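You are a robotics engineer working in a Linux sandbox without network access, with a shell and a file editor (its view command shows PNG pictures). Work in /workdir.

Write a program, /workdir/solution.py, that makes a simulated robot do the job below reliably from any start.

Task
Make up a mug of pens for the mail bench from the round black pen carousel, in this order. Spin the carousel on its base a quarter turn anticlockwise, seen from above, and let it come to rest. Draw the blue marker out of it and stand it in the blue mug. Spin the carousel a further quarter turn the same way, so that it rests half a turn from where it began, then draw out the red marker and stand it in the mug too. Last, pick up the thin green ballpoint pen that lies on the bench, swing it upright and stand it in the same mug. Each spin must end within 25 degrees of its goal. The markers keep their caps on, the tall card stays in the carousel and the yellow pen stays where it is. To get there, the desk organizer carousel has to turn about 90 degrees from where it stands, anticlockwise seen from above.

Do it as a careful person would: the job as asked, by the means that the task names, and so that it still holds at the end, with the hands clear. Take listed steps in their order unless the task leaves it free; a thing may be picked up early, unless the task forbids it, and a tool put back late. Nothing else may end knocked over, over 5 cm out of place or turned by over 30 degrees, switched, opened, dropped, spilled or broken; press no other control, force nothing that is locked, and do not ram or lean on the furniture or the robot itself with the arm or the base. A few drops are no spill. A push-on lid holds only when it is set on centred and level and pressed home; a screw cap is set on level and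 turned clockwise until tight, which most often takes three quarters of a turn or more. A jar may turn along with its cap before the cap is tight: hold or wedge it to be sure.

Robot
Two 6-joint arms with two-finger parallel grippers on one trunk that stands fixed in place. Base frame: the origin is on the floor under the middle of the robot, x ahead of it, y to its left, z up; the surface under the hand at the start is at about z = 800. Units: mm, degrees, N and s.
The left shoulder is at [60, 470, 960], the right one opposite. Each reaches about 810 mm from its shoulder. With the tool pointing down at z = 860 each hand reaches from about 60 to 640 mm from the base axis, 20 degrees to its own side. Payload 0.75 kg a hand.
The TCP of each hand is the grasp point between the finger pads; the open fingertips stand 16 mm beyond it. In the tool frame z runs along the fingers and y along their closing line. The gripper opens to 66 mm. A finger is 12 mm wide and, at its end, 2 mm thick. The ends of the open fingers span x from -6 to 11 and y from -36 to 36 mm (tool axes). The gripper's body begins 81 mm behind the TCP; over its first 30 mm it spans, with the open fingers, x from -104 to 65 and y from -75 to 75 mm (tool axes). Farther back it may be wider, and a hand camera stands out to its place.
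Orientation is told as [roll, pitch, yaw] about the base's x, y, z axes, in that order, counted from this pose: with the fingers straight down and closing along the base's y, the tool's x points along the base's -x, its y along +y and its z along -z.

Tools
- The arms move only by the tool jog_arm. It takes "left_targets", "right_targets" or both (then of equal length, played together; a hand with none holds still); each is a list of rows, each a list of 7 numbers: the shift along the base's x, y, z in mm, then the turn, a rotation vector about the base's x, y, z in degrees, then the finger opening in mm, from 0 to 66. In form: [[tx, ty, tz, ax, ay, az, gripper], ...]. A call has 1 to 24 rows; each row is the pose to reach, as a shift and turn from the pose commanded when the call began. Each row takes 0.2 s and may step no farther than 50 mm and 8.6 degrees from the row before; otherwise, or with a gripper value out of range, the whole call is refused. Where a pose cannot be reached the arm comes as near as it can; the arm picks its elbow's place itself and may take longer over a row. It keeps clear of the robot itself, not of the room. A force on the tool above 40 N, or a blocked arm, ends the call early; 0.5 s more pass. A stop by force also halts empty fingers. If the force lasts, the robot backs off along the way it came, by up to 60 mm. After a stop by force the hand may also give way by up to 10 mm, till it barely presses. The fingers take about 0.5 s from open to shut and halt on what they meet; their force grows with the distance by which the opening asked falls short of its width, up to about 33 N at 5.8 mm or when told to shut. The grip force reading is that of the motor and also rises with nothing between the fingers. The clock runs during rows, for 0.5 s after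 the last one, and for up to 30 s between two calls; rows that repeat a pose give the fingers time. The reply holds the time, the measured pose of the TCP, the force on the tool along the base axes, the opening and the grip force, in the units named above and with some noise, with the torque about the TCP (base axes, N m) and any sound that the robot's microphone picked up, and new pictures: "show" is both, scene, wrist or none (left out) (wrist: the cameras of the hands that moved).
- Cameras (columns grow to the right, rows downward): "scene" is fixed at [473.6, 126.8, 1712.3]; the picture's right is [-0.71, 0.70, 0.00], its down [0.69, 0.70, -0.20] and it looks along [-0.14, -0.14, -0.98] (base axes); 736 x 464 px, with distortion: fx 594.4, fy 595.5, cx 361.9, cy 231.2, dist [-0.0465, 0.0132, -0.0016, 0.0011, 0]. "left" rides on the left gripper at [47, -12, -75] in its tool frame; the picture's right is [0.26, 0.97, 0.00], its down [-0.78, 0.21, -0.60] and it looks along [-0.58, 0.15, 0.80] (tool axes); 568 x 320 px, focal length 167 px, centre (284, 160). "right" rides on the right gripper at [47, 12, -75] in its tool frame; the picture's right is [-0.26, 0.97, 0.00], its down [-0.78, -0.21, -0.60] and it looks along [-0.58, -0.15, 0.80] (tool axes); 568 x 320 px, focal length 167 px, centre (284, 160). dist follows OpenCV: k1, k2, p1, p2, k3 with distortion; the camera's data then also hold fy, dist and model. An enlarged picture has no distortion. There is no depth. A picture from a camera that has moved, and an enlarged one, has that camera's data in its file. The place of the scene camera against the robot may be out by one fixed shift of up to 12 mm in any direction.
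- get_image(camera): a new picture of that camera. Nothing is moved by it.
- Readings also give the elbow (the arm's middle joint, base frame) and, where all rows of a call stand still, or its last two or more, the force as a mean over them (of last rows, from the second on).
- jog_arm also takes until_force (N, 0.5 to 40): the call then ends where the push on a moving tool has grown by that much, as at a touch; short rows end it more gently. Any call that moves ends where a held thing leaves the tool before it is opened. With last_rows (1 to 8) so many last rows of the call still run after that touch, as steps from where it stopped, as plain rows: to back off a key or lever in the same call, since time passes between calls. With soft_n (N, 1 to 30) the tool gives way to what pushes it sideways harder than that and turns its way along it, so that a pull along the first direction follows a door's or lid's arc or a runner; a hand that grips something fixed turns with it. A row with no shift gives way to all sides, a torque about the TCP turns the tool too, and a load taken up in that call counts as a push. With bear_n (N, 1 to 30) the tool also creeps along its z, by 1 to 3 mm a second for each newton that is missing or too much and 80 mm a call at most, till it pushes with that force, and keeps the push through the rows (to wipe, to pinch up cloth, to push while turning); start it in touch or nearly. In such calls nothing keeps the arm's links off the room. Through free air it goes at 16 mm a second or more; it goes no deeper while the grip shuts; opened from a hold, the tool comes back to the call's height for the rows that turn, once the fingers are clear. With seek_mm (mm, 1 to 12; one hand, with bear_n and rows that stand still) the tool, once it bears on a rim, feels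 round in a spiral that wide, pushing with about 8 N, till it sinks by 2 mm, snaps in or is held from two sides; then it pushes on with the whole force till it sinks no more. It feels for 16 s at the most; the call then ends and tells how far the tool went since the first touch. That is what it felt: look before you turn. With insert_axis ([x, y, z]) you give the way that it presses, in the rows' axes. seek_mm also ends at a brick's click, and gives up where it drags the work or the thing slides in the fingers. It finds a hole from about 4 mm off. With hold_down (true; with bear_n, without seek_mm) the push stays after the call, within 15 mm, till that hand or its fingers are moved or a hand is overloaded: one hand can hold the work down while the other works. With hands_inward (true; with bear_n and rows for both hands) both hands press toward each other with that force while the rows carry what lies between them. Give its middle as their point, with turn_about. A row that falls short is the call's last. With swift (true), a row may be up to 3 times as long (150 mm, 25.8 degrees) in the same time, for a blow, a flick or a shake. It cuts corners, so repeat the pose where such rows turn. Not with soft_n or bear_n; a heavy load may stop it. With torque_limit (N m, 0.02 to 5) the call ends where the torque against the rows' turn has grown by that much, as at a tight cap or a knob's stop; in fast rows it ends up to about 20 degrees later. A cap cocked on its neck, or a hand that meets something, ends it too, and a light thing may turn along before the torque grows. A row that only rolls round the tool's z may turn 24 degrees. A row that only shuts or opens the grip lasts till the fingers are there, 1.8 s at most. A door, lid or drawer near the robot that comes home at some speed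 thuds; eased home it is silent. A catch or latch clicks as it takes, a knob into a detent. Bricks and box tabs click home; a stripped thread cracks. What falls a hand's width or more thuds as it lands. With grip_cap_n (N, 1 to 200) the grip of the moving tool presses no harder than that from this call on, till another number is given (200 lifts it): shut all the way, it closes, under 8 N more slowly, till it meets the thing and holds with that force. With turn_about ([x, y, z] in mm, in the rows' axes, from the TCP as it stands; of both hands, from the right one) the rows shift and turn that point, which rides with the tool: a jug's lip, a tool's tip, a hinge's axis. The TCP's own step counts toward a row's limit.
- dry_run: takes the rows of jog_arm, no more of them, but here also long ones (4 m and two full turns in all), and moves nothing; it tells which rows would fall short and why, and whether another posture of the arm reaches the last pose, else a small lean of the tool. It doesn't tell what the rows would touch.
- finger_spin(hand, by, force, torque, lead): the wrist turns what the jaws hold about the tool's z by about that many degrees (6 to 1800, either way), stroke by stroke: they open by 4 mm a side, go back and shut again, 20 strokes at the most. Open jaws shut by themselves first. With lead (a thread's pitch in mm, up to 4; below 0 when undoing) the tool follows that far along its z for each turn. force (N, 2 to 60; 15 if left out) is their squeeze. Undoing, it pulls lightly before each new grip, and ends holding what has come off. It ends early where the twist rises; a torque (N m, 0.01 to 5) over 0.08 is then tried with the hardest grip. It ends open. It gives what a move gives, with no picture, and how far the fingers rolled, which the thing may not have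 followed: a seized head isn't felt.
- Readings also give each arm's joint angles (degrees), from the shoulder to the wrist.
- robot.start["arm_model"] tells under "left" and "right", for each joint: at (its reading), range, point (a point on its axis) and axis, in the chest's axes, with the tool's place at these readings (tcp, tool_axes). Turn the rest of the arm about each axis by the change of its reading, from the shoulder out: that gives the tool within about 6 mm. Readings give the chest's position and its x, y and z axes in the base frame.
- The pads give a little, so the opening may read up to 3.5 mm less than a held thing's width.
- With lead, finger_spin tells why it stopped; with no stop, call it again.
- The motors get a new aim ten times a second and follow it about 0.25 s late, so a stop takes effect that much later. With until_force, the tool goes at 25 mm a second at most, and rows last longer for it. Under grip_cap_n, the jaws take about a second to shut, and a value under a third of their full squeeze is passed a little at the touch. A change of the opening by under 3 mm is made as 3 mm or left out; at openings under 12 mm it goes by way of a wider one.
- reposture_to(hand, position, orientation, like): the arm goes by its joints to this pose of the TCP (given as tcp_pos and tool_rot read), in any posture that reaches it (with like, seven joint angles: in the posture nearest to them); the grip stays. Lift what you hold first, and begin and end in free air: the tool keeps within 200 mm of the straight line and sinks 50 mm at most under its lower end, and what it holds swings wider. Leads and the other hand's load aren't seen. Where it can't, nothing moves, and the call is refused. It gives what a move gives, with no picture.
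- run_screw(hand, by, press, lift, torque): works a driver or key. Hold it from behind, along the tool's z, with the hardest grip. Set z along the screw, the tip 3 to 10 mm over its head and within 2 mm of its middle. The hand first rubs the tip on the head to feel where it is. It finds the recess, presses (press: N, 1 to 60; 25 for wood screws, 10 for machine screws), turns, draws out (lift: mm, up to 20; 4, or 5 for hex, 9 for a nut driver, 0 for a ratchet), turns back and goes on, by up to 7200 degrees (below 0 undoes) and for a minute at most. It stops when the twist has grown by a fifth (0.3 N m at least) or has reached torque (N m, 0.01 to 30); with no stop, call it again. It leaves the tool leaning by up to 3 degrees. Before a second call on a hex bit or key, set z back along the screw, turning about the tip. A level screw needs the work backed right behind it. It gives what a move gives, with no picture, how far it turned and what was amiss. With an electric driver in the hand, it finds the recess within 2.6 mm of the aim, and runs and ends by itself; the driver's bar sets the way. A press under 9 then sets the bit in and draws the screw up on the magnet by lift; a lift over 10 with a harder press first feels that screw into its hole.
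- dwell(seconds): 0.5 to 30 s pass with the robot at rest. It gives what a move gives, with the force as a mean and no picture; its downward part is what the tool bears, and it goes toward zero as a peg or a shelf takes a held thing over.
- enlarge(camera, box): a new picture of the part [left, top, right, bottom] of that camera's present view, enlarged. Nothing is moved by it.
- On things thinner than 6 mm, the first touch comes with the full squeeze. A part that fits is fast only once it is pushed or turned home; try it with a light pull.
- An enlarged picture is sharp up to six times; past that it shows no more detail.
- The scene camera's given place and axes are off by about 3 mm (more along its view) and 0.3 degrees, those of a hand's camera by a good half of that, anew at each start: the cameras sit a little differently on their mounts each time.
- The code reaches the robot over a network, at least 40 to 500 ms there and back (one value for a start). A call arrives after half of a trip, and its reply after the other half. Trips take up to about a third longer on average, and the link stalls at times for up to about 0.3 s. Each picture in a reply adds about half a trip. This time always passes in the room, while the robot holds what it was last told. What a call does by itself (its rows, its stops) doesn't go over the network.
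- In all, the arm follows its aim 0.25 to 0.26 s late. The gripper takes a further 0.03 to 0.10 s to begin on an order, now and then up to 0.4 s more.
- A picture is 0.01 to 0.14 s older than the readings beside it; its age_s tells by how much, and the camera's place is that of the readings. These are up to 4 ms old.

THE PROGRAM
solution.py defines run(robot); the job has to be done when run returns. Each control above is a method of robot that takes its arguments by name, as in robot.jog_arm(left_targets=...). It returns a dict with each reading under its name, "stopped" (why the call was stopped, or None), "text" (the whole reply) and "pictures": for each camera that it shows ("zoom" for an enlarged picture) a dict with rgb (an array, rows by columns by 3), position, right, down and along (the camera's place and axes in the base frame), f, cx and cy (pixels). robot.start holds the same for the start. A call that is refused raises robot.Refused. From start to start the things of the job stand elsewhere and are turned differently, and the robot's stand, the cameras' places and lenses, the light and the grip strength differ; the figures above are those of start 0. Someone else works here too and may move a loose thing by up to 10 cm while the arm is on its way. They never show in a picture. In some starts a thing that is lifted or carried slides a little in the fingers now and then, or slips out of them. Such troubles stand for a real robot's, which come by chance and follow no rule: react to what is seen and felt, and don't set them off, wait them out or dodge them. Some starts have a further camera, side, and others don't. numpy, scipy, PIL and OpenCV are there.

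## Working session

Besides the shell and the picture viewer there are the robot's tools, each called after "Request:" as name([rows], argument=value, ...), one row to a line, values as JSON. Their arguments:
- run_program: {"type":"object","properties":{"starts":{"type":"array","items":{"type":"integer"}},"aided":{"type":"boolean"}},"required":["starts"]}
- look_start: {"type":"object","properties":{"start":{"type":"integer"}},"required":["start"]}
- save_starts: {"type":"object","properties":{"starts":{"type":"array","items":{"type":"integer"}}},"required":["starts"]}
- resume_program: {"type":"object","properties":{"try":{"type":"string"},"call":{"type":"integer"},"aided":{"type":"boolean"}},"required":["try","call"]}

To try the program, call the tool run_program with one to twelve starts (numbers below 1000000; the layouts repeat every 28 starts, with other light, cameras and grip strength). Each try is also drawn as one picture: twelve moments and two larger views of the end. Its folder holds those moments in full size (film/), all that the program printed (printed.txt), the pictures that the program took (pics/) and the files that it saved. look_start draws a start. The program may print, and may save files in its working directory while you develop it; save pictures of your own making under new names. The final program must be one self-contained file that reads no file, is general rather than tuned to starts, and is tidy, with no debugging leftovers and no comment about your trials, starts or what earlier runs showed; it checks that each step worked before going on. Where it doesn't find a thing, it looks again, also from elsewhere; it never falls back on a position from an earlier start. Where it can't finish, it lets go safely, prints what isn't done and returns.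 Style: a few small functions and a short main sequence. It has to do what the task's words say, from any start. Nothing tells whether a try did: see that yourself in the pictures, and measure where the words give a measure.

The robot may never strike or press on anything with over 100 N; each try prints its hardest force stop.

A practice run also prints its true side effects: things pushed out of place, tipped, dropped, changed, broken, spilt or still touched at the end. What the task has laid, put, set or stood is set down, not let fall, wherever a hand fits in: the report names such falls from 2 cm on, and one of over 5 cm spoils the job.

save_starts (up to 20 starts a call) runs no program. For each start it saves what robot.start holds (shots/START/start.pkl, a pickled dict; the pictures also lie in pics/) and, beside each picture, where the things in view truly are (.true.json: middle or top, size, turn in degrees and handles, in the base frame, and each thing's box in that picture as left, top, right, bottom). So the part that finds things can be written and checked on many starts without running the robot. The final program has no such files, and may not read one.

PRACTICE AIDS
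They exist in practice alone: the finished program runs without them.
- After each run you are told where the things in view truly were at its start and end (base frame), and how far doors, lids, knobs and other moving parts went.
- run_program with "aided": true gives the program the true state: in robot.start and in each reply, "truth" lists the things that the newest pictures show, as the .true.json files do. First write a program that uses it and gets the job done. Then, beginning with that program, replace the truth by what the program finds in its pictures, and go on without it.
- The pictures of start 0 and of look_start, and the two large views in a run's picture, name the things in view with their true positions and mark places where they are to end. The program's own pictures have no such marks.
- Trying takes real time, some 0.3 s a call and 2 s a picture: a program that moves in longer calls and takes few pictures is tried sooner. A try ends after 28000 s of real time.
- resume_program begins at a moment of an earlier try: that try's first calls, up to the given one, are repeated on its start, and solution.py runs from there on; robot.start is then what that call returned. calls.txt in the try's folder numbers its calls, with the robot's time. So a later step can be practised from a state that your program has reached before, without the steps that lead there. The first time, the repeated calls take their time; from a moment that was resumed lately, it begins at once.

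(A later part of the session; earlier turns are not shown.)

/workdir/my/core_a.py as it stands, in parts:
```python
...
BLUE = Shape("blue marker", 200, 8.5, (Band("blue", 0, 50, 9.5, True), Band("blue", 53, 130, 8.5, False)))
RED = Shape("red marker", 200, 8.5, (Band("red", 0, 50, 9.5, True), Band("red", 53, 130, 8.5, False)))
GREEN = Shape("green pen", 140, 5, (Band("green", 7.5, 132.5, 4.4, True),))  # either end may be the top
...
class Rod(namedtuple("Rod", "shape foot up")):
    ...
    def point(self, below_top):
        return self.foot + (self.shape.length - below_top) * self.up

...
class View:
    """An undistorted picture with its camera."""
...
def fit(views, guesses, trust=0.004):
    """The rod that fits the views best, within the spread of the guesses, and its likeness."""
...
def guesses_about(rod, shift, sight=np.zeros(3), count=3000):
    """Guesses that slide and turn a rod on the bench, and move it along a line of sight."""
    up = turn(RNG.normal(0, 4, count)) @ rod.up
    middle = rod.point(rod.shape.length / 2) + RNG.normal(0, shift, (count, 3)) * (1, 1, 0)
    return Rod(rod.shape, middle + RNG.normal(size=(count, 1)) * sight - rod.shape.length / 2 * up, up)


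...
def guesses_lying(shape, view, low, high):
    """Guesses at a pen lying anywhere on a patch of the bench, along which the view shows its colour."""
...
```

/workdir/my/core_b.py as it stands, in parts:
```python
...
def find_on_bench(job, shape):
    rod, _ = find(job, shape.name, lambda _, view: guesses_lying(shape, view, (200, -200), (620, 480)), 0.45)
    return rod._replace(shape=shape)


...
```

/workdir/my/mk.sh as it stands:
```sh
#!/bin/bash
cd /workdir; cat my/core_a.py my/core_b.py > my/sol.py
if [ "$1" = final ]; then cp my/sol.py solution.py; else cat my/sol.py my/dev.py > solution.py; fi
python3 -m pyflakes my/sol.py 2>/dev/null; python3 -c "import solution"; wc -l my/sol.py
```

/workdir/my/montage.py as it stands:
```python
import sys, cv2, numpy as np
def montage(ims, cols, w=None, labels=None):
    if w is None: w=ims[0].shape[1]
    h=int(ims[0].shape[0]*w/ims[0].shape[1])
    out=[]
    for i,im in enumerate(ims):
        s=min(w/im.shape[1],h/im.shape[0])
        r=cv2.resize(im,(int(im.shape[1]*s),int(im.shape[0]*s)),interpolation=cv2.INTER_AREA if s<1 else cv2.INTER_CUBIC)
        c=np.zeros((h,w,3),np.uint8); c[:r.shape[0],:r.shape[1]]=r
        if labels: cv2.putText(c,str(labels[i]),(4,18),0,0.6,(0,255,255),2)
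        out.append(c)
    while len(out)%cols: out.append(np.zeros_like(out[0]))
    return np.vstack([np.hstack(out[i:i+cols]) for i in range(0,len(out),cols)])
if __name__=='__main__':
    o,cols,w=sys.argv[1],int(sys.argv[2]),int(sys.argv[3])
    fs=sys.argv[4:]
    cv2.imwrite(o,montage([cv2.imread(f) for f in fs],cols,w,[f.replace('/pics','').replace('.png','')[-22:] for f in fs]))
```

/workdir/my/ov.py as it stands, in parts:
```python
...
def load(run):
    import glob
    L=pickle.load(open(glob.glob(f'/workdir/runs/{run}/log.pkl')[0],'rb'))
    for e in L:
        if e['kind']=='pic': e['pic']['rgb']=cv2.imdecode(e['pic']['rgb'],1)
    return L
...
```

```bash
cd /workdir; cat > my/t_lying.py <<'EOF'
import sys,glob,os; sys.path.insert(0,'/workdir/my')
from ov import *
L=load('017_start0')
for e in L:
    if e['kind']=='pic' and e['call'] in (150,153,156,159):
        v=View(e['pic']); r,s=fit([v],guesses_lying(RED,v,(200,-200),(620,480))); print(e['call'],e['cam'],round(s,2),r.foot.round(),r.up.round(2))
        z=[x for x in L if x['kind']=='pic' and x['call']==e['call']+1][0]; v=View(z['pic'])
        r2,s=fit([v],guesses_about(r,8,(0 if e['cam']=='scene' else 0.1)*(r.foot-v.eye))); print('    ',round(s,2),r2.foot.round(),r2.up.round(2))
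for run in sorted(glob.glob('/workdir/runs/016*'))[:12]:
    L=load(os.path.basename(run))
    pics=[e for e in L if e['kind']=='pic' and e['cam']=='scene' and e['pic']['f']<800]
    out=[]
    for e,shapes in ((pics[1],(BLUE,RED,GREEN)),(pics[-1],(BLUE,RED,GREEN))):
        v=View(e['pic'])
        for sh in shapes:
            r,s=fit([v],guesses_lying(sh,v,(200,-200),(620,480))); out.append(f"{sh.name[0]} {s:.2f} {r.point(sh.length/2)[:2].round()}")
    print(os.path.basename(run),' | '.join(out),flush=True)
EOF
OMP_NUM_THREADS=1 python3 my/t_lying.py
```

```text
150 scene 0.43 [447. 278. 808.] [ 0.97 -0.23  0.  ]
     0.43 [447. 278. 808.] [ 0.97 -0.23  0.  ]
153 right 0.25 [372. 147. 808.] [0.9  0.44 0.  ]
     0.15 [394. 157. 799.] [0.88 0.48 0.  ]
156 right 0.16 [447. 185. 808.] [0.88 0.48 0.  ]
     0.13 [466. 208. 790.] [0.87 0.49 0.  ]
159 right 0.27 [457. 189. 808.] [0.98 0.17 0.  ]
     0.21 [446. 184. 819.] [0.99 0.16 0.  ]
016_start1003 b 0.21 [501. 265.] | r 0.28 [528. 314.] | g 0.84 [364. 241.] | b 0.34 [510. 355.] | r 0.46 [501. 380.] | g 0.29 [600. 377.]
016_start20417 b 0.26 [ 357. -246.] | r 0.20 [ 579. -186.] | g 0.85 [342. 145.] | b 0.14 [429. 307.] | r 0.18 [336. 289.] | g 0.12 [409. 286.]
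016_start21 b 0.23 [ 427. -174.] | r 0.16 [ 558. -143.] | g 0.80 [285.  87.] | b 0.22 [340. 202.] | r 0.15 [333. 206.] | g 0.22 [ 382. -151.]
016_start27 b 0.29 [ 288. -204.] | r 0.21 [ 520. -143.] | g 0.82 [279. 177.] | b 0.20 [419. 409.] | r 0.13 [413. 439.] | g 0.22 [243. 197.]
016_start301288 b 0.16 [436. -68.] | r 0.26 [237.  98.] | g 0.71 [294.  16.] | b 0.27 [418. 239.] | r 0.32 [480. 237.] | g 0.28 [597. 362.]
016_start43 b 0.33 [512. 485.] | r 0.27 [513. 254.] | g 0.70 [316. 161.] | b 0.31 [480. 133.] | r 0.22 [553. 187.] | g 0.32 [583. 311.]
016_start47 b 0.19 [453.  28.] | r 0.12 [554. -40.] | g 0.65 [305.  55.] | b 0.23 [402. 275.] | r 0.31 [396. 293.] | g 0.31 [574. 345.]
016_start480022 b 0.19 [438. 307.] | r 0.26 [288. 100.] | g 0.78 [329. 140.] | b 0.30 [562. 347.] | r 0.32 [600. 348.] | g 0.23 [535. 343.]
016_start5150 b 0.22 [471. 323.] | r 0.24 [547. 446.] | g 0.29 [589. 414.] | b 0.38 [608. 472.] | r 0.44 [599. 441.] | g 0.25 [589. 416.]
016_start64123 b 0.18 [445. 205.] | r 0.26 [234. 143.] | g 0.60 [311.  91.] | b 0.31 [456. 275.] | r 0.41 [414. 245.] | g 0.30 [652. 351.]
016_start777001 b 0.18 [463. 208.] | r 0.31 [568. 306.] | g 0.74 [323.   5.] | b 0.30 [496. 236.] | r 0.36 [486. 252.] | g 0.29 [565. 347.]
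016_start912345 b 0.22 [366. 198.] | r 0.26 [242. 188.] | g 0.79 [287.  79.] | b 0.41 [440. 201.] | r 0.35 [431. 183.] | g 0.30 [599. 359.]
```

```bash
cd /workdir; sed -i 's/(200, -200), (620, 480)), 0.45)/(200, -200), (620, 480)), 0.4)/' my/core_b.py; grep -n "guesses_lying(shape, view" my/core_b.py; my/mk.sh; grep -c FAULT solution.py
```

```text
353:    rod, _ = find(job, shape.name, lambda _, view: guesses_lying(shape, view, (200, -200), (620, 480)), 0.4)
921 my/sol.py
0
```

Request:
run_program(starts=[101,202,303,404,505,606,707,808,909,1010,1111,1212], aided=false)

```text
start 101: the program ran to its end; ended at 439 s after 222 calls; force stops 0; side effects: none; picture: runs/018_start101/film.png
truly, at the start (base frame, mm): desk organizer carousel middle [558.0, -31.0, 900.0], turned to 0.0 degrees (shut 0.0, open 360.0); mug top [424.0, 200.0, 807.0], turned 0.0 degrees; ballpoint pen middle [276.0, 209.0, 805.0], turned -96.0 degrees; mug middle [442.0, 200.0, 847.0], turned 0.0 degrees; rate chart middle [499.0, -30.0, 999.0], turned 90.0 degrees; marker cap middle [590.0, 60.0, 1001.0], turned -180.0 degrees; ballpoint pen middle [297.0, -105.0, 805.0], turned -180.0 degrees; marker cap middle [560.0, -120.0, 1001.0], turned -180.0 degrees; clipped report middle [590.0, 310.0, 801.0], turned -180.0 degrees; desk organizer middle [530.0, -30.0, 810.0], turned 90.0 degrees; mail bench middle drawer middle [441.0, 0.0, 675.0], slid to 0.0 (shut 0.0, open 357.0); envelope middle [370.0, 600.0, 801.0], turned 90.0 degrees
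truly, at the end (base frame, mm): desk organizer carousel middle [503.0, -28.0, 900.0], turned to 176.9 degrees (shut 0.0, open 360.0); marker pen middle [445.0, 202.0, 886.0], turned -47.0 degrees; mug top [424.0, 200.0, 807.0], turned 0.0 degrees; marker pen middle [441.0, 185.0, 888.0], turned 40.0 degrees; ballpoint pen middle [426.0, 219.0, 877.0], turned -180.0 degrees; envelope middle [370.0, -500.0, 801.0], turned 90.0 degrees; envelope middle [370.0, 600.0, 801.0], turned 90.0 degrees; marker cap middle [490.0, 196.0, 961.0], turned -47.0 degrees; marker cap middle [482.0, 179.0, 965.0], turned 40.0 degrees; ballpoint pen middle [297.0, -105.0, 805.0], turned -180.0 degrees; weighing dish middle [390.0, -700.0, 821.0], turned 90.0 degrees; mug middle [442.0, 200.0, 847.0], turned 0.0 degrees; parcel middle [610.0, -470.0, 835.0], turned -84.0 degrees
truly, parts that move: desk organizer carousel turns from 0 (shut) to 360 (open) degrees: 0 at the start, 0 to 176.9 on the way, 176.9 at the end; mail bench middle drawer slides from 0 (shut) to 357 (open) mm: 0 at the start, 0 to 0 on the way, 0 at the end; postage meter clear key slides from 0 (shut) to 3 (open) mm: -0 at the start, -0 to -0 on the way, -0 at the end; postage meter zero key slides from 0 (shut) to 3 (open) mm: -0 at the start, -0 to -0 on the way, -0 at the end; postage meter ink cover turns from 0 (shut) to 100 (open) degrees: -0 at the start, -0 to -0 on the way, -0 at the end; postage meter start key slides from 0 (shut) to 3 (open) mm: -0 at the start, -0 to -0 on the way, -0 at the end
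% [  0.   0. 100.] 
  [213] find          scene mug         s=0.50 foot [428.9 193.  800. ] up% [  0.   0. 100.] 
  [216] view_of_mug   right mug         s=0.88 foot [416.5 199.1 792.8] up% [ 7.2  1.4 99.7] 
  [218] view_of_mug   right mug         s=0.84 foot [425.2 208.3 799.9] up% [ 6.5  4.2 99.7] 
  [218] survey_mug    right blue marker s=0.41 foot [400.8 201.2 807. ] up% [51.4 -7.1 85.5] 
  [218] survey_mug    right red marker  s=0.60 foot [406.8 186.3 807. ] up% [43.5 -8.8 89.6] 
  [218] survey_mug    right green pen   s=0.66 foot [430.3 204.9 807. ] up% [ 1.   7.3 99.7] 
  [220] find          scene carousel    s=0.50 foot [537.6 -43.3 800. ] up% [  0.   0. 100.] 
  [221] find          scene carousel    s=0.53 foot [538.7 -43.2 800. ] up% [  0.   0. 100.] 
  [222] angle 173 true []
Done: the carousel is half a turn round, and both markers and the green pen stand in the mug.

start 202: the program ran to its end; ended at 355 s after 221 calls; force stops 0; side effects: none; picture: runs/018_start202/film.png
truly, at the start (base frame, mm): desk organizer carousel middle [558.0, 19.0, 900.0], turned to 0.0 degrees (shut 0.0, open 360.0); marker pen middle [590.0, 110.0, 914.0], turned -180.0 degrees; mug top [438.0, 286.0, 807.0], turned -78.0 degrees; marker pen middle [560.0, -70.0, 914.0], turned -180.0 degrees; ballpoint pen middle [292.0, 258.0, 805.0], turned 98.0 degrees; mug middle [442.0, 269.0, 847.0], turned -78.0 degrees; weighing dish middle [390.0, -650.0, 821.0], turned 90.0 degrees; open mailing carton middle [390.0, -830.0, 835.0], turned -90.0 degrees; rate chart middle [499.0, 20.0, 999.0], turned 90.0 degrees; marker cap middle [590.0, 110.0, 1001.0], turned -180.0 degrees; envelope middle [370.0, -450.0, 801.0], turned 90.0 degrees; seed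 packet middle [600.0, -700.0, 801.0], turned -94.0 degrees; seed packet middle [600.0, -610.0, 801.0], turned -90.0 degrees; seed packet middle [600.0, -790.0, 801.0], turned -86.0 degrees; clipped report middle [590.0, 360.0, 801.0], turned -180.0 degrees; desk organizer middle [530.0, 20.0, 810.0], turned 90.0 degrees
truly, at the end (base frame, mm): desk organizer carousel middle [512.0, 15.0, 900.0], turned to 185.9 degrees (shut 0.0, open 360.0); marker pen middle [456.0, 299.0, 887.0], turned -50.0 degrees; marker pen middle [460.0, 276.0, 890.0], turned 95.0 degrees; ballpoint pen middle [423.0, 279.0, 877.0], turned 78.0 degrees; envelope middle [370.0, -450.0, 801.0], turned 90.0 degrees; marker cap middle [499.0, 305.0, 963.0], turned -50.0 degrees; marker cap middle [495.0, 287.0, 969.0], turned 95.0 degrees; envelope middle [370.0, 650.0, 801.0], turned 90.0 degrees; mug middle [442.0, 269.0, 847.0], turned -78.0 degrees; weighing dish middle [390.0, -650.0, 821.0], turned 90.0 degrees; parcel middle [610.0, -420.0, 835.0], turned -84.0 degrees
truly, parts that move: desk organizer carousel turns from 0 (shut) to 360 (open) degrees: 0 at the start, 0 to 185.9 on the way, 185.9 at the end; postal scale tare key slides from 0 (shut) to 3 (open) mm: -0 at the start, -0 to -0 on the way, -0 at the end; postage meter clear key slides from 0 (shut) to 3 (open) mm: -0 at the start, -0 to -0 on the way, -0 at the end; postage meter zero key slides from 0 (shut) to 3 (open) mm: -0 at the start, -0 to -0 on the way, -0 at the end; postage meter ink cover turns from 0 (shut) to 100 (open) degrees: -0 at the start, -0 to -0 on the way, -0 at the end; postage meter start key slides from 0 (shut) to 3 (open) mm: -0 at the start, -0 to -0 on the way, -0 at the end
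  0.   0. 100.] 
  [212] find          scene mug         s=0.59 foot [432.3 287.3 800. ] up% [  0.   0. 100.] 
  [215] view_of_mug   right mug         s=0.82 foot [432.4 251.4 755.4] up% [12.7  6.9 98.9] 
  [217] view_of_mug   right mug         s=0.75 foot [430.1 279.4 787.8] up% [11.3  2.4 99.3] 
  [217] survey_mug    right blue marker s=0.32 foot [415.6 303.7 807. ] up% [44.5  1.9 89.5] 
  [217] survey_mug    right red marker  s=0.59 foot [427.4 272.1 807. ] up% [34.6  9.4 93.3] 
  [217] survey_mug    right green pen   s=0.59 foot [428.8 286.9 807. ] up% [-11.1  -8.2  99. ] 
  [219] find          scene carousel    s=0.80 foot [533.5  17.7 800. ] up% [  0.   0. 100.] 
  [220] find          scene carousel    s=0.70 foot [533.6  16.4 800. ] up% [  0.   0. 100.] 
  [221] angle 182 true []
Done: the carousel is half a turn round, and both markers and the green pen stand in the mug.

start 303: the program ran to its end; ended at 395 s after 223 calls; force stops 0; side effects: none; picture: runs/018_start303/film.png
truly, at the start (base frame, mm): desk organizer carousel middle [558.0, -31.0, 900.0], turned to 0.0 degrees (shut 0.0, open 360.0); marker pen middle [590.0, 60.0, 914.0], turned 180.0 degrees; mug top [431.0, 235.0, 807.0], turned -1.0 degrees; marker pen middle [560.0, -120.0, 914.0], turned 180.0 degrees; ballpoint pen middle [363.0, 236.0, 805.0], turned 93.0 degrees; mug middle [449.0, 235.0, 847.0], turned -1.0 degrees; rate chart middle [499.0, -30.0, 999.0], turned 90.0 degrees; marker cap middle [590.0, 60.0, 1001.0], turned 180.0 degrees; ballpoint pen middle [297.0, -105.0, 805.0], turned -180.0 degrees; marker cap middle [560.0, -120.0, 1001.0], turned 180.0 degrees; desk organizer middle [530.0, -30.0, 810.0], turned 90.0 degrees; mail bench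 middle drawer middle [441.0, 0.0, 675.0], slid to 0.0 (shut 0.0, open 357.0); clipped report middle [590.0, 310.0, 801.0], turned -180.0 degrees
truly, at the end (base frame, mm): desk organizer carousel middle [502.0, -29.0, 900.0], turned to 179.5 degrees (shut 0.0, open 360.0); marker pen middle [450.0, 243.0, 887.0], turned -59.0 degrees; mug top [431.0, 235.0, 807.0], turned -1.0 degrees; marker pen middle [452.0, 222.0, 890.0], turned 47.0 degrees; ballpoint pen middle [429.0, 225.0, 874.0], turned -8.0 degrees; envelope middle [370.0, -500.0, 801.0], turned 90.0 degrees; envelope middle [370.0, 600.0, 801.0], turned 90.0 degrees; marker cap middle [495.0, 245.0, 962.0], turned -59.0 degrees; marker cap middle [489.0, 228.0, 969.0], turned 47.0 degrees; mug middle [449.0, 235.0, 847.0], turned -1.0 degrees; ballpoint pen middle [297.0, -105.0, 805.0], turned -180.0 degrees; weighing dish middle [390.0, -700.0, 821.0], turned 90.0 degrees
truly, parts that move: desk organizer carousel turns from 0 (shut) to 360 (open) degrees: 0 at the start, 0 to 179.5 on the way, 179.5 at the end; mail bench middle drawer slides from 0 (shut) to 357 (open) mm: 0 at the start, 0 to 0 on the way, 0 at the end; postage meter clear key slides from 0 (shut) to 3 (open) mm: -0 at the start, -0 to -0 on the way, -0 at the end; postage meter zero key slides from 0 (shut) to 3 (open) mm: -0 at the start, -0 to -0 on the way, -0 at the end; postage meter ink cover turns from 0 (shut) to 100 (open) degrees: -0 at the start, -0 to -0 on the way, -0 at the end; postage meter start key slides from 0 (shut) to 3 (open) mm: -0 at the start, -0 to -0 on the way, -0 at the end; mail bench left drawer slides from 0 (shut) to 357 (open) mm: 0 at the start, 0 to 0 on the way, 0 at the end
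 2.6 -6.2 99.8] 
  [218] survey_mug    left  blue marker s=0.27 foot [411.9 235.4 807. ] up% [44.6  4.2 89.4] 
  [218] survey_mug    left  blue marker s=0.42 foot [407.5 235.4 807. ] up% [44.2  8.9 89.3] 
  [218] survey_mug    left  blue marker s=0.21 foot [404.1 248.3 807. ] up% [ 21.2 -31.4  92.5] 
  [218] survey_mug    left  blue marker s=0.68 foot [401.6 234.6 807. ] up% [47.6  2.7 87.9] 
  [219] survey_mug    left  red marker  s=0.57 foot [407.4 212.6 807. ] up% [41.3  9.  90.6] 
  [219] survey_mug    left  green pen   s=0.53 foot [382.8 218.1 807. ] up% [45.1  3.4 89.2] 
  [221] find          scene carousel    s=0.36 foot [528.8 -35.2 800. ] up% [  0.   0. 100.] 
  [222] find          scene carousel    s=0.27 foot [529.  -35.1 800. ] up% [  0.   0. 100.] 
  [223] angle 184 true []
Done: the carousel is half a turn round, and both markers and the green pen stand in the mug.

start 404: the program ran to its end; ended at 403 s after 257 calls; force stops 0; side effects: none; picture: runs/018_start404/film.png
truly, at the start (base frame, mm): desk organizer carousel middle [608.0, -31.0, 900.0], turned to 0.0 degrees (shut 0.0, open 360.0); marker pen middle [640.0, 60.0, 914.0], turned 180.0 degrees; mug top [467.0, 296.0, 807.0], turned -118.0 degrees; marker pen middle [610.0, -120.0, 914.0], turned 180.0 degrees; ballpoint pen middle [339.0, 75.0, 805.0], turned -129.0 degrees; ballpoint pen middle [347.0, -105.0, 805.0], turned -180.0 degrees; rate chart middle [549.0, -30.0, 999.0], turned 90.0 degrees; marker cap middle [610.0, -120.0, 1001.0], turned 180.0 degrees; mug middle [459.0, 280.0, 847.0], turned -118.0 degrees; desk organizer middle [580.0, -30.0, 810.0], turned 90.0 degrees; marker cap middle [640.0, 60.0, 1001.0], turned 180.0 degrees; mail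 bench middle drawer middle [491.0, 0.0, 675.0], slid to 0.0 (shut 0.0, open 357.0); parcel middle [650.0, -290.0, 830.0], turned -94.0 degrees; clipped report middle [640.0, 310.0, 801.0], turned -180.0 degrees
truly, at the end (base frame, mm): desk organizer carousel middle [552.0, -30.0, 900.0], turned to 180.5 degrees (shut 0.0, open 360.0); marker pen middle [487.0, 297.0, 886.0], turned -16.0 degrees; mug top [467.0, 296.0, 807.0], turned -118.0 degrees; marker pen middle [485.0, 281.0, 889.0], turned 76.0 degrees; ballpoint pen middle [466.0, 315.0, 877.0], turned 0.0 degrees; envelope middle [420.0, -500.0, 801.0], turned 90.0 degrees; marker cap middle [525.0, 279.0, 967.0], turned 76.0 degrees; marker cap middle [533.0, 296.0, 960.0], turned -16.0 degrees; envelope middle [420.0, 600.0, 801.0], turned 90.0 degrees; mug middle [459.0, 280.0, 847.0], turned -118.0 degrees; ballpoint pen middle [347.0, -105.0, 805.0], turned -180.0 degrees
truly, parts that move: desk organizer carousel turns from 0 (shut) to 360 (open) degrees: 0 at the start, 0 to 180.5 on the way, 180.5 at the end; mail bench middle drawer slides from 0 (shut) to 357 (open) mm: 0 at the start, 0 to 0 on the way, 0 at the end; postage meter ink cover turns from 0 (shut) to 100 (open) degrees: -0 at the start, -0 to -0 on the way, -0 at the end; postage meter start key slides from 0 (shut) to 3 (open) mm: -0 at the start, -0 to -0 on the way, -0 at the end; postage meter zero key slides from 0 (shut) to 3 (open) mm: -0 at the start, -0 to -0 on the way, -0 at the end; mail bench left drawer slides from 0 (shut) to 357 (open) mm: 0 at the start, 0 to 0 on the way, 0 at the end
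.  -10.8  99.3] 
  [251] survey_mug    left  blue marker s=0.23 foot [439.8 320.  807. ] up% [48.4 -9.4 87. ] 
  [251] survey_mug    left  blue marker s=0.47 foot [442.8 301.6 807. ] up% [46.5  5.3 88.4] 
  [251] survey_mug    left  blue marker s=0.34 foot [448.4 322.7 807. ] up% [  4.3 -42.   90.7] 
  [251] survey_mug    left  blue marker s=0.87 foot [452.2 285.7 807. ] up% [41.6  6.6 90.7] 
  [252] survey_mug    left  red marker  s=0.64 foot [445.7 289.4 807. ] up% [40.7 -2.1 91.3] 
  [252] survey_mug    left  green pen   s=0.62 foot [458.8 313.6 807. ] up% [-0.3  4.8 99.9] 
  [255] find          scene carousel    s=0.49 foot [574.4 -28.4 800. ] up% [  0.   0. 100.] 
  [256] find          scene carousel    s=0.41 foot [574.2 -28.1 800. ] up% [  0.   0. 100.] 
  [257] angle 176 true []
Done: the carousel is half a turn round, and both markers and the green pen stand in the mug.

start 505: the program ran to its end; ended at 410 s after 250 calls; force stops 0; side effects: none; picture: runs/018_start505/film.png
truly, at the start (base frame, mm): desk organizer carousel middle [608.0, -31.0, 900.0], turned to 0.0 degrees (shut 0.0, open 360.0); marker pen middle [640.0, 60.0, 914.0], turned 180.0 degrees; mug top [484.0, 239.0, 807.0], turned -108.0 degrees; marker pen middle [610.0, -120.0, 914.0], turned 180.0 degrees; ballpoint pen middle [334.0, 5.0, 805.0], turned -78.0 degrees; ballpoint pen middle [347.0, -105.0, 805.0], turned -180.0 degrees; rate chart middle [549.0, -30.0, 999.0], turned 90.0 degrees; marker cap middle [610.0, -120.0, 1001.0], turned 180.0 degrees; mug middle [479.0, 222.0, 847.0], turned -108.0 degrees; desk organizer middle [580.0, -30.0, 810.0], turned 90.0 degrees; marker cap middle [640.0, 60.0, 1001.0], turned 180.0 degrees; mail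 bench middle drawer middle [491.0, 0.0, 675.0], slid to 0.0 (shut 0.0, open 357.0); parcel middle [650.0, -290.0, 830.0], turned -94.0 degrees; envelope middle [420.0, -500.0, 801.0], turned 90.0 degrees
truly, at the end (base frame, mm): desk organizer carousel middle [552.0, -26.0, 900.0], turned to 173.9 degrees (shut 0.0, open 360.0); marker pen middle [504.0, 237.0, 886.0], turned -37.0 degrees; mug top [484.0, 239.0, 807.0], turned -108.0 degrees; marker pen middle [500.0, 220.0, 891.0], turned 5.0 degrees; ballpoint pen middle [496.0, 251.0, 870.0], turned 177.0 degrees; envelope middle [420.0, -500.0, 801.0], turned 90.0 degrees; envelope middle [420.0, 600.0, 801.0], turned 90.0 degrees; marker cap middle [536.0, 218.0, 970.0], turned 5.0 degrees; marker cap middle [550.0, 235.0, 960.0], turned -37.0 degrees; ballpoint pen middle [347.0, -105.0, 805.0], turned -180.0 degrees; mug middle [479.0, 222.0, 847.0], turned -108.0 degrees
truly, parts that move: desk organizer carousel turns from 0 (shut) to 360 (open) degrees: 0 at the start, 0 to 173.9 on the way, 173.9 at the end; mail bench middle drawer slides from 0 (shut) to 357 (open) mm: 0 at the start, 0 to 0 on the way, 0 at the end; postage meter clear key slides from 0 (shut) to 3 (open) mm: -0 at the start, -0 to -0 on the way, -0 at the end; postage meter zero key slides from 0 (shut) to 3 (open) mm: -0 at the start, -0 to -0 on the way, -0 at the end; postage meter ink cover turns from 0 (shut) to 100 (open) degrees: -0 at the start, -0 to -0 on the way, -0 at the end; postage meter start key slides from 0 (shut) to 3 (open) mm: -0 at the start, -0 to -0 on the way, -0 at the end; mail bench left drawer slides from 0 (shut) to 357 (open) mm: 0 at the start, 0 to 0 on the way, 0 at the end
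1 -7.9 99.6] 
  [245] survey_mug    left  blue marker s=0.43 foot [470.1 235.2 807. ] up% [39.9  0.8 91.7] 
  [245] survey_mug    left  blue marker s=0.44 foot [475.6 250.3 807. ] up% [47.1 -9.  87.8] 
  [245] survey_mug    left  blue marker s=0.22 foot [487.8 271.  807. ] up% [-14.3 -53.   83.6] 
  [245] survey_mug    left  blue marker s=0.74 foot [484.9 210.  807. ] up% [43.  11.6 89.5] 
  [246] survey_mug    left  red marker  s=0.59 foot [469.9 224.7 807. ] up% [37.8 -4.7 92.5] 
  [246] survey_mug    left  green pen   s=0.35 foot [461.2 265.8 807. ] up% [ 50.3 -13.8  85.3] 
  [248] find          scene carousel    s=0.56 foot [582.4 -32.6 800. ] up% [  0.   0. 100.] 
  [249] find          scene carousel    s=0.59 foot [582.5 -34.  800. ] up% [  0.   0. 100.] 
  [250] angle 173 true []
Done: the carousel is half a turn round, and both markers and the green pen stand in the mug.

start 606: the program ran to its end; ended at 419 s after 242 calls; force stops 0; side effects: none; picture: runs/018_start606/film.png
truly, at the start (base frame, mm): desk organizer carousel middle [608.0, -31.0, 900.0], turned to 0.0 degrees (shut 0.0, open 360.0); marker pen middle [640.0, 60.0, 914.0], turned 180.0 degrees; mug top [505.0, 286.0, 807.0], turned 163.0 degrees; marker pen middle [610.0, -120.0, 914.0], turned 180.0 degrees; ballpoint pen middle [330.0, 144.0, 805.0], turned 105.0 degrees; weighing dish middle [440.0, -700.0, 821.0], turned 90.0 degrees; open mailing carton middle [440.0, -880.0, 835.0], turned -90.0 degrees; seed packet middle [650.0, -750.0, 801.0], turned -94.0 degrees; seed packet middle [650.0, -840.0, 801.0], turned -86.0 degrees; seed packet middle [650.0, -660.0, 801.0], turned -90.0 degrees; envelope middle [420.0, -500.0, 801.0], turned 90.0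 degrees; seed packet middle [650.0, -930.0, 801.0], turned -86.0 degrees; rate chart middle [549.0, -30.0, 999.0], turned 90.0 degrees; mug middle [488.0, 291.0, 847.0], turned 163.0 degrees; marker cap middle [640.0, 60.0, 1001.0], turned 180.0 degrees; postal scale tare key middle [789.0, -715.0, 827.0], slid to -0.0 (shut 0.0, open 3.0)
truly, at the end (base frame, mm): desk organizer carousel middle [552.0, -28.0, 900.0], turned to 178.0 degrees (shut 0.0, open 360.0); marker pen middle [524.0, 279.0, 886.0], turned -47.0 degrees; mug top [505.0, 286.0, 807.0], turned 164.0 degrees; marker pen middle [525.0, 296.0, 888.0], turned 53.0 degrees; ballpoint pen middle [515.0, 265.0, 874.0], turned -3.0 degrees; envelope middle [420.0, -500.0, 801.0], turned 90.0 degrees; envelope middle [420.0, 600.0, 801.0], turned 90.0 degrees; marker cap middle [567.0, 292.0, 965.0], turned 53.0 degrees; marker cap middle [570.0, 274.0, 961.0], turned -47.0 degrees; mug middle [488.0, 291.0, 847.0], turned 164.0 degrees; ballpoint pen middle [347.0, -105.0, 805.0], turned -180.0 degrees
truly, parts that move: desk organizer carousel turns from 0 (shut) to 360 (open) degrees: 0 at the start, 0 to 178 on the way, 178 at the end; postal scale tare key slides from 0 (shut) to 3 (open) mm: -0 at the start, -0 to -0 on the way, -0 at the end; mail bench middle drawer slides from 0 (shut) to 357 (open) mm: 0 at the start, 0 to 0 on the way, 0 at the end; postage meter clear key slides from 0 (shut) to 3 (open) mm: -0 at the start, -0 to -0 on the way, -0 at the end; postage meter ink cover turns from 0 (shut) to 100 (open) degrees: -0 at the start, -0 to -0 on the way, -0 at the end; postage meter start key slides from 0 (shut) to 3 (open) mm: -0 at the start, -0 to -0 on the way, -0 at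 the end; postage meter zero key slides from 0 (shut) to 3 (open) mm: -0 at the start, -0 to -0 on the way, -0 at the end; mail bench left drawer slides from 0 (shut) to 357 (open) mm: 0 at the start, 0 to 0 on the way, 0 at the end
% [  0.   0. 100.] 
  [232] find          scene mug         s=0.54 foot [502.3 295.7 800. ] up% [  0.   0. 100.] 
  [235] view_of_mug   right mug         s=0.73 foot [503.2 276.3 806.1] up% [-0.6  6.6 99.8] 
  [237] view_of_mug   right mug         s=0.77 foot [498.9 286.4 793.8] up% [ 0.9  7.2 99.7] 
  [237] survey_mug    right blue marker s=0.63 foot [484.8 301.3 807. ] up% [47.1 -7.6 87.9] 
  [237] survey_mug    right red marker  s=0.60 foot [487.9 313.  807. ] up% [42.9 -3.9 90.3] 
  [237] survey_mug    right green pen   s=0.76 foot [474.8 269.  807. ] up% [45.6  5.6 88.8] 
  [240] find          scene carousel    s=0.61 foot [577.7 -23.3 800. ] up% [  0.   0. 100.] 
  [241] find          scene carousel    s=0.64 foot [578.6 -21.8 800. ] up% [  0.   0. 100.] 
  [242] angle 178 true []
Done: the carousel is half a turn round, and both markers and the green pen stand in the mug.

start 707: the program ran to its end; ended at 526 s after 273 calls; force stops 0; side effects: none; picture: runs/018_start707/film.png
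truly, at the start (base frame, mm): desk organizer carousel middle [558.0, 19.0, 900.0], turned to 0.0 degrees (shut 0.0, open 360.0); marker pen middle [590.0, 110.0, 914.0], turned 180.0 degrees; mug top [418.0, 343.0, 807.0], turned -173.0 degrees; marker pen middle [560.0, -70.0, 914.0], turned 180.0 degrees; ballpoint pen middle [301.0, 222.0, 805.0], turned 78.0 degrees; rate chart middle [499.0, 20.0, 999.0], turned 90.0 degrees; ballpoint pen middle [297.0, -55.0, 805.0], turned -180.0 degrees; mug middle [400.0, 341.0, 847.0], turned -173.0 degrees; marker cap middle [560.0, -70.0, 1001.0], turned 180.0 degrees; marker cap middle [590.0, 110.0, 1001.0], turned 180.0 degrees; desk organizer middle [530.0, 20.0, 810.0], turned 90.0 degrees; clipped report middle [590.0, 360.0, 801.0], turned -180.0 degrees; parcel middle [600.0, -240.0, 830.0], turned -94.0 degrees; mail bench middle drawer middle [441.0, 50.0, 675.0], slid to 0.0 (shut 0.0, open 357.0); envelope middle [370.0, -450.0, 801.0], turned 90.0 degrees
truly, at the end (base frame, mm): desk organizer carousel middle [520.0, 16.0, 900.0], turned to 178.7 degrees (shut 0.0, open 360.0); marker pen middle [444.0, 341.0, 893.0], turned -62.0 degrees; mug top [418.0, 343.0, 807.0], turned -173.0 degrees; marker pen middle [433.0, 325.0, 889.0], turned 39.0 degrees; ballpoint pen middle [425.0, 343.0, 876.0], turned 151.0 degrees; marker cap middle [470.0, 348.0, 976.0], turned -62.0 degrees; marker cap middle [473.0, 315.0, 966.0], turned 39.0 degrees; envelope middle [370.0, -450.0, 801.0], turned 90.0 degrees; mug middle [400.0, 341.0, 847.0], turned -173.0 degrees; envelope middle [370.0, 650.0, 801.0], turned 90.0 degrees; weighing dish middle [390.0, -650.0, 821.0], turned 90.0 degrees; parcel middle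 [610.0, -420.0, 835.0], turned -84.0 degrees
truly, parts that move: desk organizer carousel turns from 0 (shut) to 360 (open) degrees: 0 at the start, 0 to 178.7 on the way, 178.7 at the end; mail bench middle drawer slides from 0 (shut) to 357 (open) mm: 0 at the start, 0 to 0 on the way, 0 at the end; postage meter ink cover turns from 0 (shut) to 100 (open) degrees: -0 at the start, -0 to -0 on the way, -0 at the end; postage meter start key slides from 0 (shut) to 3 (open) mm: -0 at the start, -0 to -0 on the way, -0 at the end; mail bench left drawer slides from 0 (shut) to 357 (open) mm: 0 at the start, 0 to 0 on the way, 0 at the end
.   0. 100.] 
  [262] find          scene mug         s=0.59 foot [413.6 346.4 800. ] up% [  0.   0. 100.] 
  [265] view_of_mug   right mug         s=0.86 foot [431.3 295.3 765.3] up% [ 9.3  0.1 99.6] 
  [268] view_of_mug   right mug         s=0.79 foot [418.5 319.5 769.7] up% [15.6  3.7 98.7] 
  [268] survey_mug    right blue marker s=0.30 foot [404.6 336.7 807. ] up% [32.2  7.9 94.3] 
  [268] survey_mug    right red marker  s=0.51 foot [386.3 337.7 807. ] up% [ 44.8 -10.4  88.8] 
  [268] survey_mug    right green pen   s=0.70 foot [400.5 350.8 807. ] up% [ 21.9 -10.6  97. ] 
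  [271] find          scene carousel    s=0.59 foot [543.6  15.6 800. ] up% [  0.   0. 100.] 
  [272] find          scene carousel    s=0.62 foot [543.8  15.6 800. ] up% [  0.   0. 100.] 
  [273] angle 179 true []
Done: the carousel is half a turn round, and both markers and the green pen stand in the mug.

start 808: the program ran to its end; ended at 399 s after 226 calls; force stops 0; side effects: none; picture: runs/018_start808/film.png
truly, at the start (base frame, mm): desk organizer carousel middle [558.0, -31.0, 900.0], turned to 0.0 degrees (shut 0.0, open 360.0); marker pen middle [590.0, 60.0, 914.0], turned 180.0 degrees; mug top [414.0, 240.0, 807.0], turned 75.0 degrees; marker pen middle [560.0, -120.0, 914.0], turned 180.0 degrees; ballpoint pen middle [343.0, 139.0, 805.0], turned 92.0 degrees; rate chart middle [499.0, -30.0, 999.0], turned 90.0 degrees; ballpoint pen middle [297.0, -105.0, 805.0], turned -180.0 degrees; marker cap middle [560.0, -120.0, 1001.0], turned 180.0 degrees; mug middle [419.0, 257.0, 847.0], turned 75.0 degrees; marker cap middle [590.0, 60.0, 1001.0], turned 180.0 degrees; desk organizer middle [530.0, -30.0, 810.0], turned 90.0 degrees; parcel middle [600.0, -290.0, 830.0], turned -94.0 degrees; clipped report middle [590.0, 310.0, 801.0], turned -180.0 degrees
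truly, at the end (base frame, mm): desk organizer carousel middle [502.0, -30.0, 900.0], turned to 181.1 degrees (shut 0.0, open 360.0); marker pen middle [434.0, 240.0, 886.0], turned -29.0 degrees; mug top [414.0, 240.0, 807.0], turned 75.0 degrees; marker pen middle [432.0, 223.0, 890.0], turned 61.0 degrees; ballpoint pen middle [408.0, 257.0, 877.0], turned 176.0 degrees; envelope middle [370.0, -500.0, 801.0], turned 90.0 degrees; marker cap middle [469.0, 223.0, 969.0], turned 61.0 degrees; marker cap middle [481.0, 238.0, 960.0], turned -29.0 degrees; envelope middle [370.0, 600.0, 801.0], turned 90.0 degrees; mug middle [419.0, 257.0, 847.0], turned 75.0 degrees; ballpoint pen middle [297.0, -105.0, 805.0], turned -180.0 degrees; weighing dish middle [390.0, -700.0, 821.0], turned 90.0 degrees; parcel middle [610.0, -470.0, 835.0], turned -84.0 degrees
truly, parts that move: desk organizer carousel turns from 0 (shut) to 360 (open) degrees: 0 at the start, 0 to 181.1 on the way, 181.1 at the end; postage meter ink cover turns from 0 (shut) to 100 (open) degrees: -0 at the start, -0 to -0 on the way, -0 at the end; postage meter start key slides from 0 (shut) to 3 (open) mm: -0 at the start, -0 to -0 on the way, -0 at the end; postage meter zero key slides from 0 (shut) to 3 (open) mm: -0 at the start, -0 to -0 on the way, -0 at the end; mail bench middle drawer slides from 0 (shut) to 357 (open) mm: 0 at the start, 0 to 0 on the way, 0 at the end; mail bench left drawer slides from 0 (shut) to 357 (open) mm: 0 at the start, 0 to 0 on the way, 0 at the end
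5 -0.7 99.5] 
  [221] survey_mug    left  blue marker s=0.32 foot [427.5 240.  807. ] up% [32.1  3.3 94.7] 
  [221] survey_mug    left  blue marker s=0.43 foot [401.5 247.5 807. ] up% [44.2  2.  89.7] 
  [221] survey_mug    left  blue marker s=0.14 foot [399.1 266.4 807. ] up% [  2.3 -44.7  89.4] 
  [221] survey_mug    left  blue marker s=0.86 foot [394.1 225.8 807. ] up% [46.   3.4 88.7] 
  [222] survey_mug    left  red marker  s=0.58 foot [390.  223.2 807. ] up% [41.2  0.3 91.1] 
  [222] survey_mug    left  green pen   s=0.64 foot [400.4 258.  807. ] up% [  1.9  -1.  100. ] 
  [224] find          scene carousel    s=0.36 foot [528.4 -33.1 800. ] up% [  0.   0. 100.] 
  [225] find          scene carousel    s=0.29 foot [527.7 -32.8 800. ] up% [  0.   0. 100.] 
  [226] angle 182 true []
Done: the carousel is half a turn round, and both markers and the green pen stand in the mug.

start 909: the program ran to its end; ended at 375 s after 223 calls; force stops 0; side effects: none; picture: runs/018_start909/film.png
truly, at the start (base frame, mm): desk organizer carousel middle [558.0, 19.0, 900.0], turned to 0.0 degrees (shut 0.0, open 360.0); marker pen middle [590.0, 110.0, 914.0], turned 180.0 degrees; mug top [435.0, 279.0, 807.0], turned -142.0 degrees; marker pen middle [560.0, -70.0, 914.0], turned 180.0 degrees; ballpoint pen middle [293.0, 195.0, 805.0], turned -86.0 degrees; rate chart middle [499.0, 20.0, 999.0], turned 90.0 degrees; ballpoint pen middle [297.0, -55.0, 805.0], turned -180.0 degrees; marker cap middle [560.0, -70.0, 1001.0], turned 180.0 degrees; mug middle [421.0, 268.0, 847.0], turned -142.0 degrees; marker cap middle [590.0, 110.0, 1001.0], turned 180.0 degrees; desk organizer middle [530.0, 20.0, 810.0], turned 90.0 degrees; parcel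 middle [600.0, -240.0, 830.0], turned -94.0 degrees; mail bench middle drawer middle [441.0, 50.0, 675.0], slid to 0.0 (shut 0.0, open 357.0)
truly, at the end (base frame, mm): desk organizer carousel middle [502.0, 19.0, 900.0], turned to 183.6 degrees (shut 0.0, open 360.0); marker pen middle [457.0, 289.0, 891.0], turned -34.0 degrees; marker pen middle [458.0, 271.0, 889.0], turned 102.0 degrees; ballpoint pen middle [436.0, 277.0, 873.0], turned 1.0 degrees; marker cap middle [489.0, 303.0, 971.0], turned -34.0 degrees; envelope middle [370.0, -450.0, 801.0], turned 90.0 degrees; marker cap middle [496.0, 283.0, 966.0], turned 102.0 degrees; envelope middle [370.0, 650.0, 801.0], turned 90.0 degrees; mug middle [421.0, 268.0, 847.0], turned -142.0 degrees; weighing dish middle [390.0, -650.0, 821.0], turned 90.0 degrees; parcel middle [610.0, -420.0, 835.0], turned -84.0 degrees
truly, parts that move: desk organizer carousel turns from 0 (shut) to 360 (open) degrees: 0 at the start, 0 to 183.6 on the way, 183.6 at the end; mail bench middle drawer slides from 0 (shut) to 357 (open) mm: 0 at the start, 0 to 0 on the way, 0 at the end; postage meter ink cover turns from 0 (shut) to 100 (open) degrees: -0 at the start, -0 to -0 on the way, -0 at the end; postage meter start key slides from 0 (shut) to 3 (open) mm: -0 at the start, -0 to -0 on the way, -0 at the end
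% [  0.   0. 100.] 
  [214] find          scene mug         s=0.55 foot [432.1 282.3 800. ] up% [  0.   0. 100.] 
  [217] view_of_mug   right mug         s=0.85 foot [415.4 271.6 767.9] up% [13.5 -0.  99.1] 
  [219] view_of_mug   right mug         s=0.85 foot [433.5 289.  796.3] up% [11.6  2.2 99.3] 
  [219] survey_mug    right blue marker s=0.42 foot [441.4 297.8 807. ] up% [25.8  5.5 96.4] 
  [219] survey_mug    right red marker  s=0.51 foot [431.3 279.5 807. ] up% [36.7  4.7 92.9] 
  [219] survey_mug    right green pen   s=0.51 foot [398.4 274.6 807. ] up% [47.1  8.  87.8] 
  [221] find          scene carousel    s=0.60 foot [527.7  19.2 800. ] up% [  0.   0. 100.] 
  [222] find          scene carousel    s=0.61 foot [527.5  18.6 800. ] up% [  0.   0. 100.] 
  [223] angle 188 true []
Done: the carousel is half a turn round, and both markers and the green pen stand in the mug.

start 1010: the program ran to its end; ended at 413 s after 241 calls; force stops 0; side effects: none; picture: runs/018_start1010/film.png
truly, at the start (base frame, mm): desk organizer carousel middle [608.0, -31.0, 900.0], turned to 0.0 degrees (shut 0.0, open 360.0); marker pen middle [640.0, 60.0, 914.0], turned -180.0 degrees; ballpoint pen middle [379.0, 166.0, 805.0], turned -177.0 degrees; mug middle [463.0, 283.0, 847.0], turned -74.0 degrees; weighing dish middle [440.0, -700.0, 821.0], turned 90.0 degrees; rate chart middle [549.0, -30.0, 999.0], turned 90.0 degrees; marker cap middle [640.0, 60.0, 1001.0], turned -180.0 degrees; open mailing carton middle [440.0, -880.0, 835.0], turned -90.0 degrees; envelope middle [420.0, -500.0, 801.0], turned 90.0 degrees; ballpoint pen middle [347.0, -105.0, 805.0], turned -180.0 degrees; desk organizer middle [580.0, -30.0, 810.0], turned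 90.0 degrees; clipped report middle [640.0, 310.0, 801.0], turned -180.0 degrees; marker cap middle [610.0, -120.0, 1001.0], turned -180.0 degrees; seed packet middle [650.0, -660.0, 801.0], turned -90.0 degrees; seed packet middle [650.0, -750.0, 801.0], turned -94.0 degrees; mail bench right drawer middle [492.0, -605.0, 675.0], slid to 0.0 (shut 0.0, open 357.0)
truly, at the end (base frame, mm): desk organizer carousel middle [552.0, -29.0, 900.0], turned to 178.8 degrees (shut 0.0, open 360.0); marker pen middle [476.0, 291.0, 886.0], turned -22.0 degrees; mug top [458.0, 300.0, 807.0], turned -74.0 degrees; marker pen middle [479.0, 308.0, 888.0], turned 49.0 degrees; ballpoint pen middle [447.0, 283.0, 877.0], turned -21.0 degrees; envelope middle [420.0, -500.0, 801.0], turned 90.0 degrees; marker cap middle [520.0, 299.0, 965.0], turned 49.0 degrees; marker cap middle [521.0, 280.0, 960.0], turned -22.0 degrees; envelope middle [420.0, 600.0, 801.0], turned 90.0 degrees; mug middle [463.0, 283.0, 847.0], turned -74.0 degrees; ballpoint pen middle [347.0, -105.0, 805.0], turned -180.0 degrees
truly, parts that move: desk organizer carousel turns from 0 (shut) to 360 (open) degrees: 0 at the start, 0 to 178.8 on the way, 178.8 at the end; mail bench right drawer slides from 0 (shut) to 357 (open) mm: 0 at the start, 0 to 0 on the way, 0 at the end; mail bench left drawer slides from 0 (shut) to 357 (open) mm: 0 at the start, 0 to 0 on the way, 0 at the end; postage meter ink cover turns from 0 (shut) to 100 (open) degrees: -0 at the start, -0 to -0 on the way, -0 at the end; postage meter start key slides from 0 (shut) to 3 (open) mm: -0 at the start, -0 to -0 on the way, -0 at the end; postage meter zero key slides from 0 (shut) to 3 (open) mm: -0 at the start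, -0 to -0 on the way, -0 at the end; postage meter nine key slides from 0 (shut) to 3 (open) mm: -0 at the start, -0 to -0 on the way, -0 at the end; label printer print key slides from 0 (shut) to 3 (open) mm: -0 at the start, -0 to -0 on the way, -0 at the end
% [  0.   0. 100.] 
  [230] find          scene mug         s=0.63 foot [447.3 301.4 800. ] up% [  0.   0. 100.] 
  [233] view_of_mug   right mug         s=0.84 foot [459.7 276.2 797.6] up% [ 7.2 -3.6 99.7] 
  [236] view_of_mug   right mug         s=0.75 foot [457.1 283.9 783.8] up% [10.9  4.3 99.3] 
  [236] survey_mug    right blue marker s=0.48 foot [418.2 299.5 807. ] up% [50.2 -8.7 86. ] 
  [236] survey_mug    right red marker  s=0.49 foot [425.9 315.7 807. ] up% [45.2 -7.7 88.9] 
  [236] survey_mug    right green pen   s=0.58 foot [433.9 282.9 807. ] up% [ 3.4  1.9 99.9] 
  [239] find          scene carousel    s=0.65 foot [570.8 -31.9 800. ] up% [  0.   0. 100.] 
  [240] find          scene carousel    s=0.68 foot [571.  -32.5 800. ] up% [  0.   0. 100.] 
  [241] angle 186 true []
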